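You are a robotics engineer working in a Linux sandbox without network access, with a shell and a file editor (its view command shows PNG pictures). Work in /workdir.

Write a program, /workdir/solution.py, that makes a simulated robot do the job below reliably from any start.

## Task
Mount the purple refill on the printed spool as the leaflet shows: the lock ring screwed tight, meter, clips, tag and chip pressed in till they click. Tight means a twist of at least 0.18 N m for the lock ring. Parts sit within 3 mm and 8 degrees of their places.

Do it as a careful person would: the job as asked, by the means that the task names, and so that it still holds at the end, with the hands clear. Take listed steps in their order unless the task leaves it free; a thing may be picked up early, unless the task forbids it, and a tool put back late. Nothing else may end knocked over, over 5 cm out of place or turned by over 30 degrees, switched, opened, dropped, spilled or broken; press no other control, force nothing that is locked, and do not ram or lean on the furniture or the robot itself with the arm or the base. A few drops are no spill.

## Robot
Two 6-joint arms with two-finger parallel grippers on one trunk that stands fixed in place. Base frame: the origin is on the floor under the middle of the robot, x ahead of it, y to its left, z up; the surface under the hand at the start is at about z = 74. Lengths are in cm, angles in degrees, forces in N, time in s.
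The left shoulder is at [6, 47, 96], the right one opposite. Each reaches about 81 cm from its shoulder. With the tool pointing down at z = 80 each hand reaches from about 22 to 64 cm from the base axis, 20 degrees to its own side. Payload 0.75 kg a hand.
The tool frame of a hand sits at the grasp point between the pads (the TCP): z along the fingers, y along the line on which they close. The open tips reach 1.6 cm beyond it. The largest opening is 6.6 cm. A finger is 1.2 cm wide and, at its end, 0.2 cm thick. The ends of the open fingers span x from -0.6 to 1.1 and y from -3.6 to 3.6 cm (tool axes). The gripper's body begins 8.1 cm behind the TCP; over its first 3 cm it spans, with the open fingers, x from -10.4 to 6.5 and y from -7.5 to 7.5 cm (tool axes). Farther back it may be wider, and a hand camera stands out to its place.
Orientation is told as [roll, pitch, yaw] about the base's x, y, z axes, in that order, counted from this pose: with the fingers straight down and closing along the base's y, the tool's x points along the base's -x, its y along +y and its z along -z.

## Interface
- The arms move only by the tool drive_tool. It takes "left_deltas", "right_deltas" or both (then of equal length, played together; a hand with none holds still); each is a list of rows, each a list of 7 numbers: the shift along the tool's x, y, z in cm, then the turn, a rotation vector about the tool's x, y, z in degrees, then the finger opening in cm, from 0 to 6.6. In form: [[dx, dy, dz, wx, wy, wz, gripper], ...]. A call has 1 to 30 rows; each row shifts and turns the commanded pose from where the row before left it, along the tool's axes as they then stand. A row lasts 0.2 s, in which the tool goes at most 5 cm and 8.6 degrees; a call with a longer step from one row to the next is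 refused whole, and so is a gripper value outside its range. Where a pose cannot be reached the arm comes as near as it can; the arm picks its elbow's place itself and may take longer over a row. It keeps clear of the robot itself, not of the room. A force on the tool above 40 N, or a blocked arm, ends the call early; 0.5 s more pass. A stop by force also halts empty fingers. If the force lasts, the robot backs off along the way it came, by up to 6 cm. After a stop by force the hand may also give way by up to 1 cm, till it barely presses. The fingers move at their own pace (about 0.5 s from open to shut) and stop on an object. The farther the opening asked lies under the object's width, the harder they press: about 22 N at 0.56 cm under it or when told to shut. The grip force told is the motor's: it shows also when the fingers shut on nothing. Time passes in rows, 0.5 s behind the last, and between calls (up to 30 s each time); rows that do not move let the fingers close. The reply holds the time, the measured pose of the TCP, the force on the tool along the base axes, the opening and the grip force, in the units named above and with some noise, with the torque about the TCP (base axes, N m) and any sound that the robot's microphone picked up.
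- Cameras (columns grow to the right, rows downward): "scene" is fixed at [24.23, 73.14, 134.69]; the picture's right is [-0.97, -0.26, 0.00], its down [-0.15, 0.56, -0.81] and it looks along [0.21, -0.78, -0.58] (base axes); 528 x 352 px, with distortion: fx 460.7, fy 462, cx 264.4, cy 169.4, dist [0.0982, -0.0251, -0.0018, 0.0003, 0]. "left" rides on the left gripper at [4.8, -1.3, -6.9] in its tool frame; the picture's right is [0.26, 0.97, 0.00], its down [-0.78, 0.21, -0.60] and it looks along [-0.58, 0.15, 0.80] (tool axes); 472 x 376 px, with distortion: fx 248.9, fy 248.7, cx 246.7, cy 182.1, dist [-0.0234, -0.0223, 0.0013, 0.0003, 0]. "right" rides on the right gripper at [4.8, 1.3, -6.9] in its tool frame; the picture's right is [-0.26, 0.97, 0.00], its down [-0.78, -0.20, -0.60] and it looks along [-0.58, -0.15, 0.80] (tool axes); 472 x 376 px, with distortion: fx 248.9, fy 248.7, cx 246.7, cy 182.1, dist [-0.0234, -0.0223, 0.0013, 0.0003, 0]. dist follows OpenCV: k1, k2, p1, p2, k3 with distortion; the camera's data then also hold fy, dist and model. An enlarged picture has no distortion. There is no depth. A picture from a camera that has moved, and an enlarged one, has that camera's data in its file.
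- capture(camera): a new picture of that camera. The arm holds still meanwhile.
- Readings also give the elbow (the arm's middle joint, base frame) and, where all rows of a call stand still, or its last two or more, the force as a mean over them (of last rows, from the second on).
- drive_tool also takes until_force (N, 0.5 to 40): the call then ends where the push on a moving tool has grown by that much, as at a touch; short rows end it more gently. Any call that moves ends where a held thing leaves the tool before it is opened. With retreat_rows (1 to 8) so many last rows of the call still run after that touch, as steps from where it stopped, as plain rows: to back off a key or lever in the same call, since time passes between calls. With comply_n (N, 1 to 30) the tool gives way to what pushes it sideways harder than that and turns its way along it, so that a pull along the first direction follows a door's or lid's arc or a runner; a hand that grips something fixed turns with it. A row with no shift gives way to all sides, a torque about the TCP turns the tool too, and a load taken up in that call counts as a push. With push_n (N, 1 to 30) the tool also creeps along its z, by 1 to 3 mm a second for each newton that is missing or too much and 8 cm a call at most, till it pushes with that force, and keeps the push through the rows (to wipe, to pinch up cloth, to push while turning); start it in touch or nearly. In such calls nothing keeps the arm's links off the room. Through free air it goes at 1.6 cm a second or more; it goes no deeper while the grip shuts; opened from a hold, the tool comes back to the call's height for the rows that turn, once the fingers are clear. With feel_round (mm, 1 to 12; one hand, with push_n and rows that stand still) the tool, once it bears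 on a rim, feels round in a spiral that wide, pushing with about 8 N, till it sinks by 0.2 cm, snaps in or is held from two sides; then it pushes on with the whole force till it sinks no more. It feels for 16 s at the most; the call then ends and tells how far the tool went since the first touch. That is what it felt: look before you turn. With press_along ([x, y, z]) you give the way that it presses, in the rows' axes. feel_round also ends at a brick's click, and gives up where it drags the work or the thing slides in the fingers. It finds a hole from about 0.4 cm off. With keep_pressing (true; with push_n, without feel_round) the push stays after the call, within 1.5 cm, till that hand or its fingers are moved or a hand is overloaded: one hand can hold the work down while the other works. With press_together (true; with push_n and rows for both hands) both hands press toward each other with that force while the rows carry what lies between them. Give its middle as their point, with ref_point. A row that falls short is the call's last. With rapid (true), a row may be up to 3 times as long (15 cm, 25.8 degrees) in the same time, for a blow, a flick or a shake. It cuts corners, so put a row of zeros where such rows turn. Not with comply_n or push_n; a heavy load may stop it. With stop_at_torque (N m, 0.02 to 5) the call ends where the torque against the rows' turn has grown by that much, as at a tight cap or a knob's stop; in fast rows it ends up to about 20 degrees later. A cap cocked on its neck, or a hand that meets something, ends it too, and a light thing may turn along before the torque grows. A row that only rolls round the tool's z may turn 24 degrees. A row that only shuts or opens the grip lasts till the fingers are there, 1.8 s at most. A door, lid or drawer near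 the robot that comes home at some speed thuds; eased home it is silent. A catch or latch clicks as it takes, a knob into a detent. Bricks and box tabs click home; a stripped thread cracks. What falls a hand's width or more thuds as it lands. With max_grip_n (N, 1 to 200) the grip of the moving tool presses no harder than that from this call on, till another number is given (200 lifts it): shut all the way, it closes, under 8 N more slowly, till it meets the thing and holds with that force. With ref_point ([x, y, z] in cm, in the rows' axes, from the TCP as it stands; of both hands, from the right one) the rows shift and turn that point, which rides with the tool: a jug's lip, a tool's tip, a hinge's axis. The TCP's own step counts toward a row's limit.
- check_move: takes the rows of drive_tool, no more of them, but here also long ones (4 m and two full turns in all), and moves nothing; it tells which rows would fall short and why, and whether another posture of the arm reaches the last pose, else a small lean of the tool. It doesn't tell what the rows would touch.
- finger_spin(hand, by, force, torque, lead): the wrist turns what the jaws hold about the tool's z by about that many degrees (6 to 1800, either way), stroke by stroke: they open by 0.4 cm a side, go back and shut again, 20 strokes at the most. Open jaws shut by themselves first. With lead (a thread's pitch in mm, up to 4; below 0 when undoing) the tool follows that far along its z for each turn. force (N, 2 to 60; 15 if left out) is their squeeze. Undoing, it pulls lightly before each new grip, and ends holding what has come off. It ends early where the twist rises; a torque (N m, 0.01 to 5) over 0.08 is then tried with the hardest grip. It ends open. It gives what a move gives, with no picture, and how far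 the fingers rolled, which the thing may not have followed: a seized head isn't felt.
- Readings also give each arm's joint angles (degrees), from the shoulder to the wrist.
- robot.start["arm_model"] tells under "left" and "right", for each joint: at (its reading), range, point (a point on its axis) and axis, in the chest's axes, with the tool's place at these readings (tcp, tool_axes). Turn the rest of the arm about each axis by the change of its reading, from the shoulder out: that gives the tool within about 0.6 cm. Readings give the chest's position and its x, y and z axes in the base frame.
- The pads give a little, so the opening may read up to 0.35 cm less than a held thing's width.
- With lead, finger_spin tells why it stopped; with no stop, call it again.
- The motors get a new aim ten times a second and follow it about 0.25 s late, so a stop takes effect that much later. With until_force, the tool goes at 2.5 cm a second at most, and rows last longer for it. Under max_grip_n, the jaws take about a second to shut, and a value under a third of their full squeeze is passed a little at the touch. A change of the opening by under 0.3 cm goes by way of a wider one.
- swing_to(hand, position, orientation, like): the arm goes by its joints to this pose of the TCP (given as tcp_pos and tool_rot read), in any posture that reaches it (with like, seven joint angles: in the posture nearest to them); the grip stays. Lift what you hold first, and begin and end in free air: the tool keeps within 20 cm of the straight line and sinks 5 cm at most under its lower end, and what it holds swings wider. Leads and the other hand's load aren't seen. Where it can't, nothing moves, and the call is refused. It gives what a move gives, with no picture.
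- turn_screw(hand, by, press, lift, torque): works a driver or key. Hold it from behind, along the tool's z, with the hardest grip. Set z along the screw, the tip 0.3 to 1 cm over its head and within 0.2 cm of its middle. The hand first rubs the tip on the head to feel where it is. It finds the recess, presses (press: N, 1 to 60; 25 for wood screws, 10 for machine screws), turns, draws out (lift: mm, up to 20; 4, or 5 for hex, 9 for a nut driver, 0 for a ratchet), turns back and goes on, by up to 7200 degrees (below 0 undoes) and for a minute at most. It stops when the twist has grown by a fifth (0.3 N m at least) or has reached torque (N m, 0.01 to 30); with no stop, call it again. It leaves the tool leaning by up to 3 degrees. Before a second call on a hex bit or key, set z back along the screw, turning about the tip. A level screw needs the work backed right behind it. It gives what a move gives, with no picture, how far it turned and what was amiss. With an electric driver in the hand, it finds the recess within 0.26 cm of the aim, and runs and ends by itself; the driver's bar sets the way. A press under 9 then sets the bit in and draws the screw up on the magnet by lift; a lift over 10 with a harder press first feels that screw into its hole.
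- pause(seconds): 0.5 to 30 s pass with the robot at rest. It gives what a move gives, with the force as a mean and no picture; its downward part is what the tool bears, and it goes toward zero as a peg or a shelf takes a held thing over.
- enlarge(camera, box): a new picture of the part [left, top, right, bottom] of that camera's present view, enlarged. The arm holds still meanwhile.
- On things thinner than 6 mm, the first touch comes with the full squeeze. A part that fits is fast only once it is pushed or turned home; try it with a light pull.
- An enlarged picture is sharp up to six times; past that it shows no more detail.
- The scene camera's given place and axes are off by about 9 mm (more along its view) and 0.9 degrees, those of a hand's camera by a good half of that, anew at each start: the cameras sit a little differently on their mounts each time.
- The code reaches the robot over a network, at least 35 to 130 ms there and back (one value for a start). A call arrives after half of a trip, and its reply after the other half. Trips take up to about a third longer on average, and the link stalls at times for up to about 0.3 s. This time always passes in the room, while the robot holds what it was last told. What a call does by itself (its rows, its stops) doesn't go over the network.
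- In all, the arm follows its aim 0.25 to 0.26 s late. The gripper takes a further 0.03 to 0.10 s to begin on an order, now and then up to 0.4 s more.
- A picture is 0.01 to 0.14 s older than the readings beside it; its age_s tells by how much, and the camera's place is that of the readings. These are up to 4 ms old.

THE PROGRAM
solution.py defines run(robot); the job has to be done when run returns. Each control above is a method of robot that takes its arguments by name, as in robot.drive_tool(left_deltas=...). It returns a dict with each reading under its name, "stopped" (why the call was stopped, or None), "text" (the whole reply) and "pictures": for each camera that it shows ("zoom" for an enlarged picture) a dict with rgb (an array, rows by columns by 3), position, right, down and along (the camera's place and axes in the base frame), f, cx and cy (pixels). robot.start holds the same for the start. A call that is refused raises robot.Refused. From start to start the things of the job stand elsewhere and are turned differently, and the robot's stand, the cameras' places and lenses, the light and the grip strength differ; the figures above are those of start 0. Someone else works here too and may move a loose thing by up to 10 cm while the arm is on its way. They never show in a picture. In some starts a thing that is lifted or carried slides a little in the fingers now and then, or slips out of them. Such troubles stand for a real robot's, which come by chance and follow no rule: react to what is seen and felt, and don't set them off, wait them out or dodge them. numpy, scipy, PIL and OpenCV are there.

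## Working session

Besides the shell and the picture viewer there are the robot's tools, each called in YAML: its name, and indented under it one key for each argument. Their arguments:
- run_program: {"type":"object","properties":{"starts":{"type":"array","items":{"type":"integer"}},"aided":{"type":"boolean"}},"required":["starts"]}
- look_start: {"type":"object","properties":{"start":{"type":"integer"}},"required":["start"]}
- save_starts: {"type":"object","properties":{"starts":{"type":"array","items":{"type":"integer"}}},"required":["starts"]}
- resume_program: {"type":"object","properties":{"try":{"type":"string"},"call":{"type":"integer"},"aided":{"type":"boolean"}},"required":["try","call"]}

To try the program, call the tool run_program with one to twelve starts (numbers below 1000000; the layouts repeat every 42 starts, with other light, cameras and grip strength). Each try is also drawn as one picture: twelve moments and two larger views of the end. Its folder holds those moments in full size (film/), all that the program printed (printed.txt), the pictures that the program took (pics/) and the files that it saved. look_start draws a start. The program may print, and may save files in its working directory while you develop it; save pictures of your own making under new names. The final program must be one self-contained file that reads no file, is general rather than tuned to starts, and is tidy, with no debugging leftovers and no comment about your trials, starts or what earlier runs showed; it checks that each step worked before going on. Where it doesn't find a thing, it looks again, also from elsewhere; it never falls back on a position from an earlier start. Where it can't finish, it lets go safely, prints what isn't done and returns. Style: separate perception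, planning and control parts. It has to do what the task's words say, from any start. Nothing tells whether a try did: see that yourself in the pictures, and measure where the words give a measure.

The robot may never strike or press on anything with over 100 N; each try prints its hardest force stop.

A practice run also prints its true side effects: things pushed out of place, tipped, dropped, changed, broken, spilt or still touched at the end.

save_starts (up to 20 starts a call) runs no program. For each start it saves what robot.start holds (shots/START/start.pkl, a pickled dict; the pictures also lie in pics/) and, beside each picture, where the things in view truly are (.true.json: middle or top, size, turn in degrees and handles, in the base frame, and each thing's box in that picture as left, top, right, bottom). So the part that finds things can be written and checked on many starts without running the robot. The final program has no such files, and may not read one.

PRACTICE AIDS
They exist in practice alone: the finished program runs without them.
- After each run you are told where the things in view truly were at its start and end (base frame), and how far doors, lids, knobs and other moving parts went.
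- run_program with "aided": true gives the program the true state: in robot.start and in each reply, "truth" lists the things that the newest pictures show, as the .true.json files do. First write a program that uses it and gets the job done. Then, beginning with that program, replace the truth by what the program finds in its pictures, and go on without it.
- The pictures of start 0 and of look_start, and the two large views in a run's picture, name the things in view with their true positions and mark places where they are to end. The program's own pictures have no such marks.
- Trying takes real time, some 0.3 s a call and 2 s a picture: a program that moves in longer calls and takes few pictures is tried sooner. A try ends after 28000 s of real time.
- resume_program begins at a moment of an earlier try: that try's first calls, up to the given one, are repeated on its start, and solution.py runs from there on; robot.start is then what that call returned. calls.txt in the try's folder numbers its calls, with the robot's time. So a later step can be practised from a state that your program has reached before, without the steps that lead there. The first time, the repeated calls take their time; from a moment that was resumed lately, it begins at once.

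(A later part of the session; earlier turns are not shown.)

```bash
cd /workdir && ls && wc -l src/*.py && cat src/00_head.py src/10_geometry.py src/15_constants.py
```

```text
dev
pics
runs
shots
solution.py
src
start0
    7 src/00_head.py
  159 src/10_geometry.py
   19 src/15_constants.py
  255 src/20_edges.py
  173 src/25_models.py
   96 src/27_finding.py
   66 src/30_calibration.py
  297 src/40_planning.py
  146 src/50_arm.py
  261 src/70_handling.py
  278 src/80_job.py
 1757 total
"""Mounts a filament refill on a printed spool.

The order is the leaflet's: hub, coil, flange, lock ring, desiccant pod, meter,
two clips, tag and chip. The parts are found by their colours and then placed
exactly by fitting their edges to enlarged pictures of the hand cameras. The
two spool plates first serve as targets for calibrating both arms.
"""

from dataclasses import dataclass, replace
from itertools import product
from typing import Callable

import cv2
import numpy as np

HANDS = ("left", "right")


# ======================================================================
# Geometry. Lengths are in cm, poses are 4 x 4 matrices, angles in degrees
# except for joint angles and rotation vectors, which are in radians.
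# ======================================================================

def pose(axes=np.eye(3), origin=(0, 0, 0)):
    matrix = np.eye(4)
    matrix[:3, :3], matrix[:3, 3] = axes, origin
    return matrix


def rotation(vector):
    return cv2.Rodrigues(np.asarray(vector, float))[0]


def rotation_vector(axes):
    return cv2.Rodrigues(np.ascontiguousarray(axes[:3, :3]))[0].ravel()


def turn(axis, angle):
    return pose(rotation(np.eye(3)["xyz".index(axis)] * np.radians(angle)))


def shift(x=0, y=0, z=0):
    return pose(origin=(x, y, z))


def upright(x, y, z, yaw=0):
    return shift(x, y, z) @ turn("z", yaw)


def inverse(matrix):
    return pose(matrix[:3, :3].T, -matrix[:3, :3].T @ matrix[:3, 3])


def from_twist(twist):
    return pose(rotation(twist[3:]), twist[:3])


def to_twist(matrix):
    return np.r_[matrix[:3, 3], rotation_vector(matrix)]


def difference(a, b):
    """Shift and rotation vector from pose b to pose a, along the base axes."""
    return np.r_[a[:3, 3] - b[:3, 3], rotation_vector(a[:3, :3] @ b[:3, :3].T)]


def displaced(matrix, step):
    return pose(rotation(step[3:]) @ matrix[:3, :3], matrix[:3, 3] + step[:3])


def apply(matrix, points):
    return np.asarray(points, float) @ matrix[:3, :3].T + matrix[:3, 3]


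def orthonormal(axes):
    left, _, right = np.linalg.svd(axes)
    return left @ right


def wrap(angle, period=360):
    return (angle + period / 2) % period - period / 2


def yaw_of(matrix):
    return np.degrees(np.arctan2(matrix[1, 0] - matrix[0, 1], matrix[0, 0] + matrix[1, 1]))


def lean_of(matrix):
    return np.degrees(np.arccos(np.clip(matrix[2, 2], -1, 1)))


def gap(a, b):
    """Distance between two poses, seen from above."""
    return np.hypot(*(a[:2, 3] - b[:2, 3]))


def tool_down(heading, tilt=0):
    """The tool pointing down, its camera looking along the heading and its fingers tilted that way."""
    return turn("z", heading) @ turn("y", 180 - tilt)


class Chain:
    """Kinematics of one arm."""

    JOINTS = [0, 1, 3, 4, 5, 6]
    WRIST = 20.0
    STIFFNESS = np.array([43, 265, 227, 10, 37, 10])
    LEVER = np.array([1, 1, 1, WRIST, WRIST, WRIST])

    def __init__(self, start, hand):
        model = start["arm_model"][hand]
        chest = pose(orthonormal(np.transpose(start["chest axes"])), start["chest position"])
        self.rest = np.radians(model["at"])[self.JOINTS]
        self.limits = np.radians(model["range"])[self.JOINTS].T
        self.points = apply(chest, model["point"])[self.JOINTS]
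        axes = np.array(model["axis"])[self.JOINTS] @ chest[:3, :3].T
        self.axes = axes / np.linalg.norm(axes, axis=1)[:, None]
        self.rest_tool = chest @ pose(orthonormal(np.transpose(model["tool_axes"])), model["tcp"])
        self.shoulder = self.points[1]

    def forward(self, joints, with_jacobian=False):
        frame, points, axes = np.eye(4), [], []
        for axis, point, angle in zip(self.axes, self.points, joints - self.rest):
            points.append(apply(frame, point))
            axes.append(frame[:3, :3] @ axis)
            turned = rotation(axis * angle)
            frame = frame @ pose(turned, point - turned @ point)
        tool = frame @ self.rest_tool
        if not with_jacobian:
            return tool
        return tool, np.c_[np.cross(axes, tool[:3, 3] - np.array(points)), axes].T

    def solve(self, tool, seed):
        """The joint angles near the seed that give this tool pose, whether within their limits or not."""
        joints = np.array(seed, float)
        for _ in range(30):
            now, jacobian = self.forward(joints, True)
            error, jacobian = difference(tool, now) * self.LEVER, jacobian * self.LEVER[:, None]
            if np.abs(error).max() < 1e-3:
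                break
            step = np.linalg.solve(jacobian.T @ jacobian + 0.05 * np.eye(6), jacobian.T @ error)
            joints += step * min(1, 0.4 / np.abs(step).max())
        return joints

    def path(self, first, last, count, start=None, end=None):
        """Tool poses along a straight line between two postures, turning as the joints do."""
        path = np.array([self.forward(joints) for joints in np.linspace(first, last, count + 1)])
        start, end = path[0] if start is None else start, path[-1] if end is None else end
        path[:, :3, 3] = np.linspace(start[:3, 3], end[:3, 3], count + 1)
        return path

    def give(self, joints, force):
        """How far the soft joints give under this force on the tool (N along the base axes)."""
        return self.forward(joints, True)[1][:3].T @ force / 100 / self.STIFFNESS

    def to_wrist(self, tool):
        return apply(tool, [0, 0, -self.WRIST]) - self.shoulder

    def posture(self, tool):
        """The joint angles of the elbow-up posture for a tool that points roughly down."""
        side, wrist = np.sign(self.axes[0, 2]), self.to_wrist(tool)
        waist = side * np.arctan2(wrist[1], wrist[0])
        heading = np.arctan2(-tool[0, 1], tool[1, 1])
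        joints = self.solve(tool, [waist, 0.5, 1.3, 0, 1.3, waist - side * heading])
        joints[5] = wrap(joints[5], 2 * np.pi)
        return joints


# ======================================================================
# The hand and the parts, measured in their own frames. A part's origin is
# the middle of its foot; the spool's x axis points through key and slot.
# ======================================================================

WIDE_OPEN = 6.6
TIP = np.array([0.2, 0.0, 1.6])
FINGER_FACES = np.array([[0, -1, -0.09, -0.12], [0, 0, 1, 1.66], [1, 0, 0.25, 1.17], [-1, 0, 0.36, 0.95], [0, 1, 0.45, 0.95]])
EDGE_STRENGTH = 3.0

PLATE_RADIUS, PLATE_HEIGHT = 6.97, 0.35
HUB_HEIGHT, SHOULDER_HEIGHT = 7.1, 4.6
RING_DOWN = 1.25

FULL_SPAN = 60.58
TABLE, TRUNK_FRONT = 74.0, 14.0
NEAREST_LEAFLET, LEAFLET_SLOPE = 57.0, 0.36
```

```bash
cd /workdir && cat src/20_edges.py src/25_models.py
```

```text
# ======================================================================
# Perception: pictures, and fitting a part's edges to them.
# An edge is an array of rows (point, tangent) in the part's frame; its
# colour channel is brighter on the left of the tangent.
# ======================================================================

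def pale(rgb):
    return rgb.min(-1)


def green(rgb):
    return rgb[..., 1] - (rgb[..., 0] + rgb[..., 2]) / 2


def warm(rgb):
    return rgb[..., 0] - rgb[..., 2]


def violet(rgb):
    return rgb[..., 2] - rgb[..., 1]


def dark(rgb):
    return -rgb[..., 1]


def black(rgb):
    return dark(rgb) - green(rgb)


def any_colour(rgb):
    """All three channels at once: an edge in them may step either way."""
    return rgb


class Picture:
    """An undistorted picture from a hand's camera, which the arm's calibration places."""

    def __init__(self, data, arm):
        self.rgb = data["rgb"].astype(np.float32)
        self.focal, self.centre = data["f"], np.array([data["cx"], data["cy"]])
        self.size = np.array(self.rgb.shape[1::-1])
        self.arm, self.joints, self.opening = arm, arm.joints, arm.opening
        self.fingers, self.in_the_way, self.channels = (-1, 1), [], {}

    @property
    def camera(self):
        return self.arm.true_tool(self.joints) @ self.arm.mount

    def channel(self, colour):
        if colour not in self.channels:
            self.channels[colour] = cv2.GaussianBlur(colour(self.rgb), (0, 0), 0.8)
        return self.channels[colour]

    def pixels(self, points):
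        """Where points given in the camera's frame show."""
        return points[..., :2] / np.maximum(points[..., 2:], 0.1) * self.focal + self.centre

    def project(self, points):
        return self.pixels(apply(inverse(self.camera), points))

    def ground(self, pixels, height):
        """Where the rays through these pixels meet a level plane."""
        camera, flat = self.camera, (np.asarray(pixels, float) - self.centre) / self.focal
        rays = np.concatenate([flat, np.ones_like(flat[..., :1])], -1) @ camera[:3, :3].T
        return camera[:3, 3] + rays * (height - camera[2, 3]) / np.minimum(rays[..., 2:], -1e-3)

    def holds(self, pixels, margin=3):
        return ((pixels >= margin) & (pixels < self.size - margin)).all(-1)

    def hides(self, points):
        """Which points, given in the camera's frame, lie behind the fingers or a thing in the way."""
        hidden = np.zeros(len(points), bool)
        for side in self.fingers:
            frame = shift(y=-side * self.opening / 2) @ self.arm.mount
            hidden |= behind_faces(frame[:3, 3], apply(frame, points), FINGER_FACES * [1, side, 1, 1])
        for frame, body in self.in_the_way:
            hidden |= behind_body(frame[:3, 3], apply(frame, points), body, 0.06)
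        return hidden

    def behind(self, things):
        """This picture, with these things taken to hide what lies behind them."""
        self.in_the_way = [(inverse(thing.place) @ self.camera, thing.part.body) for thing in things]
        return self


def camera_pose(data):
    return pose(orthonormal(np.transpose([data["right"], data["down"], data["along"]])), data["position"])


def behind_faces(eye, points, faces):
    """Which lines of sight pass through the convex body whose faces are rows (normal, offset)."""
    at_eye, at_points = faces[:, :3] @ eye - faces[:, 3], points @ faces[:, :3].T - faces[:, 3]
    share = at_eye / (at_eye - at_points + 1e-9)
    enters = np.where(at_points < at_eye, share, 0).max(1)
    leaves = np.where(at_points > at_eye, share, 1).min(1)
    return np.maximum(enters, 0) < np.minimum(leaves, 1)


def behind_body(eye, points, body, margin):
    """Which lines of sight pass through a body made of tubes (inner radius, outer radius, foot, top)."""
    hidden, sight = np.zeros(len(points), bool), eye - points
    nearest = -(points[:, :2] * sight[:, :2]).sum(1) / ((sight[:, :2] ** 2).sum(1) + 1e-9)
    for inner, outer, foot, top in body:
        enters, leaves = np.sort(np.clip(([[foot - margin], [top + margin]] - points[:, 2]) / sight[:, 2], 0, 1), 0)
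        radii = [np.hypot(*(points + share[:, None] * sight)[:, :2].T)
                 for share in (enters, leaves, np.clip(nearest, enters, leaves))]
        hidden |= (leaves > enters) & (radii[2] < outer + margin) & (np.maximum(*radii[:2]) > inner - margin)
    return hidden


def line(start, end, count=8):
    start, end = np.array(start, float), np.array(end, float)
    share = np.linspace(0.12, 0.88, count)[:, None]
    return np.c_[start + share * (end - start), np.tile((end - start) / np.linalg.norm(end - start), (count, 1))]


def arc(radius, z, start=0, end=360, count=60):
    angle = np.radians(start + (np.arange(count) + 0.5) * (end - start) / count)
    cos, sin, level = np.cos(angle), np.sin(angle), np.zeros(count)
    return np.c_[radius * cos, radius * sin, level + z, -sin, cos, level]


def rectangle(half_x, half_y, z, count=8):
    corners = [(half_x * i, half_y * j, z) for i, j in ((-1, -1), (1, -1), (1, 1), (-1, 1))]
    return np.concatenate([line(corners[k - 1], corners[k], count) for k in range(4)])


def flipped(edge):
    return edge * [1, 1, 1, -1, -1, -1]


def placed(frame, edge):
    return np.c_[apply(frame, edge[:, :3]), edge[:, 3:] @ frame[:3, :3].T]


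def facing(edge, eye):
    """Where the wall under a level edge faces the eye."""
    return (eye[0] - edge[:, 0]) * edge[:, 4] - (eye[1] - edge[:, 1]) * edge[:, 3] > 0


def edges_in_view(picture, shape, seen):
    """For a shape at the pose `seen` in the camera's frame: channel, points, pixels and normals of its edges."""
    eye = inverse(seen)[:3, 3]
    for colour, edge in shape.edges(eye):
        points = apply(seen, edge[:, :3])
        pixels = picture.pixels(points)
        along = picture.pixels(points + 0.01 * edge[:, 3:] @ seen[:3, :3].T) - pixels
        normals = np.c_[along[:, 1], -along[:, 0]] / (np.linalg.norm(along, axis=1)[:, None] + 1e-12)
        keep = picture.holds(pixels) & ~picture.hides(points) & ~behind_body(eye, edge[:, :3], shape.body[1:], -0.08)
        if keep.any():
            yield colour, edge[keep, :3], pixels[keep], normals[keep]


def find_edges(image, pixels, normals, reach):
    """How far along each normal the image steps up most, and by how much."""
    offsets = np.arange(-reach - 1.5, reach + 1.51, 0.5)
    profile = 0
    for side in (-2, 0, 2):
        grid = pixels[:, None] + offsets[:, None] * normals[:, None] + side * normals[:, None, ::-1] * [1, -1]
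        profile = profile + cv2.remap(image, grid.astype(np.float32), None, cv2.INTER_LINEAR,
                                      borderMode=cv2.BORDER_REPLICATE) / 3
    slope, offsets = profile[:, 2:] - profile[:, :-2], offsets[1:-1]
    if image.ndim == 3:
        slope = np.linalg.norm(slope, axis=2)
    best = np.argmax((slope * np.exp(-0.5 * (offsets / reach) ** 2))[:, 1:-1], 1) + 1
    before, peak, after = (slope[np.arange(len(best)), best + k] for k in (-1, 0, 1))
    fine = 0.25 * np.clip((before - after) / (before - 2 * peak + after - 1e-9), -1, 1)
    return offsets[best] + fine, np.where((peak >= before) & (peak >= after), peak, 0)


@dataclass
class Fit:
    place: np.ndarray
    support: float           # the share of the edges in view that the picture bears out
    coverage: float          # the share of the edges that are in view


def coverage(picture, shape, place):
    seen = inverse(picture.camera) @ place
    total = sum(len(edge) for _, edge in shape.edges(inverse(seen)[:3, 3]))
    return sum(len(points) for _, points, _, _ in edges_in_view(picture, shape, seen)) / total


def refine(picture, shape, guess, spread, reaches=(0.3, 0.15, 0.08, 0.05, 0.05)):
    """Fit a shape's pose to its edges, looking as far as `reaches` for each.

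    `spread` is the doubt about the guess: cm along and degrees about the shape's axes.
    """
    stiffness = 1 / np.r_[spread[:3], np.radians(spread[3:])] ** 2
    camera, estimate, support = inverse(picture.camera), guess, 0.0
    for reach in reaches:
        rows, misses, scales, total = [], [], [], 0
        seen = camera @ estimate
        for colour, points, pixels, normals in edges_in_view(picture, shape, seen):
            inside = apply(seen, points)
            span = max(2.0, reach * picture.focal / inside[:, 2].mean())
            miss, strength = find_edges(picture.channel(colour), pixels, normals, span)
            pull = np.c_[normals, -(normals * inside[:, :2]).sum(1) / inside[:, 2]] @ seen[:3, :3]
            pull *= picture.focal / inside[:, 2:]
            found = strength > EDGE_STRENGTH
            rows.append(np.c_[pull, np.cross(points, pull)][found])
            misses.append(miss[found])
            scales.append(np.full(found.sum(), max(0.5, span / 5)))
            total += len(points)
        if total < 8:
            return Fit(guess, 0.0, 0.0)
        rows, misses, scales = map(np.concatenate, (rows, misses, scales))
        drift, step = to_twist(inverse(guess) @ estimate), np.zeros(6)
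        for _ in range(6):
            weights = 0.1 / (scales ** 2 + (misses - rows @ step) ** 2)
            step = np.linalg.solve(rows.T * weights @ rows + np.diag(stiffness),
                                   rows.T * weights @ misses - stiffness * drift)
        estimate = estimate @ from_twist(step)
        support = (np.abs(misses - rows @ step) < 2.5 * scales).sum() / total
    return Fit(estimate, support, coverage(picture, shape, estimate))


def search(picture, shape, guess, reach, turns=(np.eye(4),), scales=(1,)):
    """Of these turns and distances, the pose within `reach` across the view whose edges lie best on the picture's."""
    camera = picture.camera
    start = inverse(camera) @ guess
    cell = max(2.0, reach * picture.focal / start[2, 3] / 22)
    half = int(reach * picture.focal / start[2, 3] / cell) + 1
    windows, best, most = {}, guess, 0.0
    for turned in turns:
        for scale in scales:
            seen = pose(start[:3, :3], start[:3, 3] * scale) @ turned
            score = np.zeros((2 * half + 1, 2 * half + 1))
            for colour, _, pixels, normals in edges_in_view(picture, shape, seen):
                if colour not in windows:
                    windows[colour] = slope_windows(picture.channel(colour), cell, half)
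                column, row = np.round((pixels + 0.5) / cell - 0.5).astype(int).T
                directions = (normals @ [1, -1j]) ** (2 if colour is any_colour else 1)
                score += np.tensordot(directions.astype(np.complex64), windows[colour][row, column], 1).real
            if score.max() > most:
                row, column = np.unravel_index(score.argmax(), score.shape)
                seen[:2, 3] += np.array([column - half, row - half]) * cell * seen[2, 3] / picture.focal
                best, most = camera @ seen, score.max()
    return best


def slope_windows(image, cell, half):
    """For each cell of the shrunk image, the slopes around it as complex numbers; squared if they may go either way."""
    small = cv2.resize(cv2.GaussianBlur(image, (0, 0), 0.7 * cell), None, fx=1 / cell, fy=1 / cell,
                       interpolation=cv2.INTER_AREA)
    slopes, weak = np.gradient(small, axis=1) + 1j * np.gradient(small, axis=0), 1.5 * EDGE_STRENGTH
    if image.ndim == 3:
        slopes = (slopes ** 2).sum(2) / ((np.abs(slopes) ** 2).sum(2) + weak ** 2)
    else:
        slopes /= np.hypot(np.abs(slopes), weak)
    slopes = np.pad(slopes.astype(np.complex64), (half, half + 1))
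    return np.lib.stride_tricks.sliding_window_view(slopes, (2 * half + 1, 2 * half + 1))


# ======================================================================
# Perception: the parts' shapes.
# ======================================================================

@dataclass(frozen=True, eq=False)
class Grip:
    """Where the fingertips take a part: at these headings, this far above its foot and beside its axis."""
    headings: tuple
    width: float
    height: float
    offset: float = 0.0
    steepest: float = 55


@dataclass(frozen=True, eq=False)
class Mark:
    """Seen from above at this height, one circle is richer in a colour than another, by this contrast at least."""
    colour: Callable
    height: float
    rich: float
    poor: float
    contrast: float


@dataclass(frozen=True, eq=False)
class Part:
    name: str
    edges: Callable          # the eye's place -> [(colour channel, edge)]
    body: tuple = ()         # tubes (inner radius, outer radius, foot, top); all but the first may hide its edges
    symmetry: int = 360      # the turn after which it looks the same; 0 if it is round
    mark: Mark = None
    grips: tuple = ()

    @property
    def radius(self):
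        return max(tube[1] for tube in self.body)

    @property
    def height(self):
        return max(tube[3] for tube in self.body)


def plate_edges():
    z, edges = PLATE_HEIGHT, [arc(PLATE_RADIUS, PLATE_HEIGHT, count=90)]
    for start, end in ((-22, 22), (38, 72), (108, 142), (158, 202), (218, 245), (295, 322)):
        edges += [flipped(arc(5.57, z, start, end, 8)), arc(3.39, z, start + 5, end - 5, 5)]
    for angle, half in ((30, 0.6), (90, 1.1), (150, 0.6), (210, 0.6), (270, 1.8), (330, 0.6)):
        sides = np.r_[line([3.45, -half, z], [5.2, -half, z]), line([5.2, half, z], [3.45, half, z])]
        edges.append(placed(turn("z", angle), sides))
    return np.concatenate(edges)


def neck_edges():
    z = HUB_HEIGHT
    slot = np.r_[line([1.95, 0.53, z], [2.13, 0.53, z], 10), line([2.13, -0.53, z], [1.95, -0.53, z], 10)]
    bore = [placed(turn("z", angle), line([1.97, 0.55, z], [1.97, -0.55, z], 4)) for angle in range(30, 360, 30)]
    return np.concatenate([arc(2.19, z, 17, 343, 44), slot, *bore])


def lobed_edge(z, count=96):
    edge = arc(1, z, count=count)
    angle = 12 * np.arctan2(edge[:, 1], edge[:, 0])[:, None]
    outward, along = edge[:, :3] * [1, 1, 0], edge[:, 3:]
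    return np.c_[outward * (2.88 + 0.082 * np.cos(angle)) + [0, 0, z], along - 0.34 * np.sin(angle) * outward]


def fixed_edges(*edges):
    return lambda eye: edges


def block_edges(top_colour, side_colour, half_x, half_y, top, foot):
    upper, lower = rectangle(half_x, half_y, top, 12), rectangle(half_x, half_y, foot, 12)
    return lambda eye: [(top_colour, far_side(upper, eye)), (any_colour, near_side(upper, eye)),
                        (side_colour, near_side(lower, eye))]


def near_side(edge, eye):
    return edge[facing(edge, eye)]


def far_side(edge, eye):
    return edge[~facing(edge, eye)]


def coil_edges(eye):
    return [(violet, far_side(arc(5.79, 4.13, count=90), eye)), (warm, np.r_[arc(3.0, 4.13), flipped(arc(2.69, 4.13))])]


def pod_edges(eye):
    return [(pale, np.r_[arc(1.85, 5.57), near_side(arc(1.85, 0.1), eye)])]


def meter_edges(eye):
    return [(pale, rectangle(1.3, 0.7, 1.73, 14)), (black, far_side(arc(2.23, 1.64, count=80), eye))]


def against_anything(part):
    """The part's shape for any light and background: its edges may step either way."""
    return replace(part, edges=lambda eye: [(any_colour, edge) for _, edge in part.edges(eye)])


def fingertips(opening):
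    """The inner edges of both fingertips, about the middle between them."""
    y = opening / 2
    edge = np.r_[line([-1.2, -y - 0.19, -2], [-0.5, -y, 0], 20), line([-0.5, -y, 0], [0.5, -y, 0], 20)]
    return Part("fingers", fixed_edges((dark, np.r_[edge, flipped(edge * [1, -1, 1, 1, -1, 1])])))


ANY_WAY, ALONG, ACROSS = tuple(range(0, 360, 15)), (0, 180), (90, 270)
PLATE_MARK = Mark(pale, PLATE_HEIGHT, 6.3, 7.7, 0.2)

HUB = Part("hub", fixed_edges((pale, np.r_[plate_edges(), neck_edges()])),
           ((0, PLATE_RADIUS, 0, PLATE_HEIGHT), (1.9, 2.53, 0, SHOULDER_HEIGHT), (2.0, 2.2, 0, HUB_HEIGHT)),
           360, PLATE_MARK, (Grip(tuple(h for h in ANY_WAY if abs(wrap(h - 90, 180)) > 35), 4.45, 5.4),))
COIL = Part("coil", coil_edges, ((2.7, 5.8, 0, 4.2),), 0, Mark(violet, 4.13, 4.3, 2.0, 0.45),
            (Grip(ANY_WAY, 3.1, 3.2, 4.25, 33), Grip(ANY_WAY, 3.1, 3.2, -4.25, 33)))
FLANGE = Part("flange", fixed_edges((pale, np.r_[plate_edges(), arc(2.87, 1.09, 15, 345),
                                                 flipped(arc(2.345, 1.09, 15, 345))])),
              ((2.35, PLATE_RADIUS, 0, PLATE_HEIGHT), (2.35, 2.87, 0, 1.15)),
              360, PLATE_MARK, (Grip(tuple(h for h in ANY_WAY if abs(wrap(h, 180)) > 35), 5.75, 0.5),))
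RING = Part("lock ring", fixed_edges((warm, np.r_[lobed_edge(1.17), flipped(arc(2.31, 1.12))])),
            ((2.3, 2.85, 0, 1.2),), 30, Mark(warm, 1.15, 2.6, 1.0, 0.4), (Grip(ANY_WAY[::2], 5.9, 0.4),))
POD = Part("pod", pod_edges, ((0, 1.85, 0, 5.7),), 0, Mark(pale, 5.6, 1.2, 2.5, 0.35), (Grip(ANY_WAY, 3.7, 4.6),))
METER = Part("meter", meter_edges, ((0, 2.25, 0, 1.7),), 180, Mark(pale, 1.7, 0.45, 1.85, 0.4),
             (Grip(ANY_WAY, 4.5, 1.15),))
CLIP = Part("clip", block_edges(green, green, 0.595, 0.99, 1.27, 0), ((0, 1.1, 0, 1.3),), 180,
            Mark(green, 1.2, 0.45, 2.0, 0.21), (Grip(ALONG, 2.0, 0.5), Grip(ACROSS, 1.2, 0.5)))
TAG = Part("tag", block_edges(pale, any_colour, 1.3, 0.7, 1.21, 0.1), ((0, 1.4, 0, 1.2),), 180,
           Mark(pale, 1.2, 0.45, 2.0, 0.45), (Grip(ALONG, 1.4, 0.6), Grip(ACROSS, 2.6, 0.6)))
CHIP = Part("chip", block_edges(violet, violet, 0.7, 0.7, 1.19, 0.08), ((0, 0.9, 0, 1.2),), 90,
            Mark(violet, 1.2, 0.35, 2.0, 0.35), (Grip(ALONG + ACROSS, 1.4, 0.6),))
LOOK_ALIKE = {HUB: FLANGE, FLANGE: HUB, METER: TAG, TAG: METER}


@dataclass(frozen=True, eq=False)
class Seat:
    """Where a part belongs on another. It meets that one `entry` over the seat and is let go `end` over it."""
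    part: Part
    base: Part
    origin: tuple
    entry: float
    end: float = 0.0
    clicks: bool = False

    def poses(self):
        return [upright(*self.origin, yaw) for yaw in range(0, 360, self.part.symmetry or 15)]


SEATS = (
    Seat(COIL, HUB, (0, 0, PLATE_HEIGHT), 6.75, 3.8),
    Seat(FLANGE, HUB, (0, 0, SHOULDER_HEIGHT), 2.5, -0.1),
    Seat(RING, HUB, (0, 0, SHOULDER_HEIGHT + RING_DOWN), 1.25, 0.7),
    Seat(POD, HUB, (0, 0, 0.4), 6.7, 2.4),
    Seat(METER, FLANGE, (0, 0, 1.65), 0.85, clicks=True),
    Seat(CLIP, FLANGE, (6.29, 0, 0.39), 0.53, clicks=True),
    Seat(CLIP, FLANGE, (-6.29, 0, 0.39), 0.53, clicks=True),
    Seat(TAG, FLANGE, (0, -4.57, 0.42), 0.4, clicks=True),
    Seat(CHIP, FLANGE, (0, 4.59, 0.42), 0.4, clicks=True),
)


@dataclass(eq=False)
class Thing:
    """A part where it was last seen, and how far over the table its foot is."""
    part: Part
    place: np.ndarray = None
    level: float = 0.0

    @property
    def middle(self):
        return apply(self.place, [0, 0, self.part.height / 2])
```

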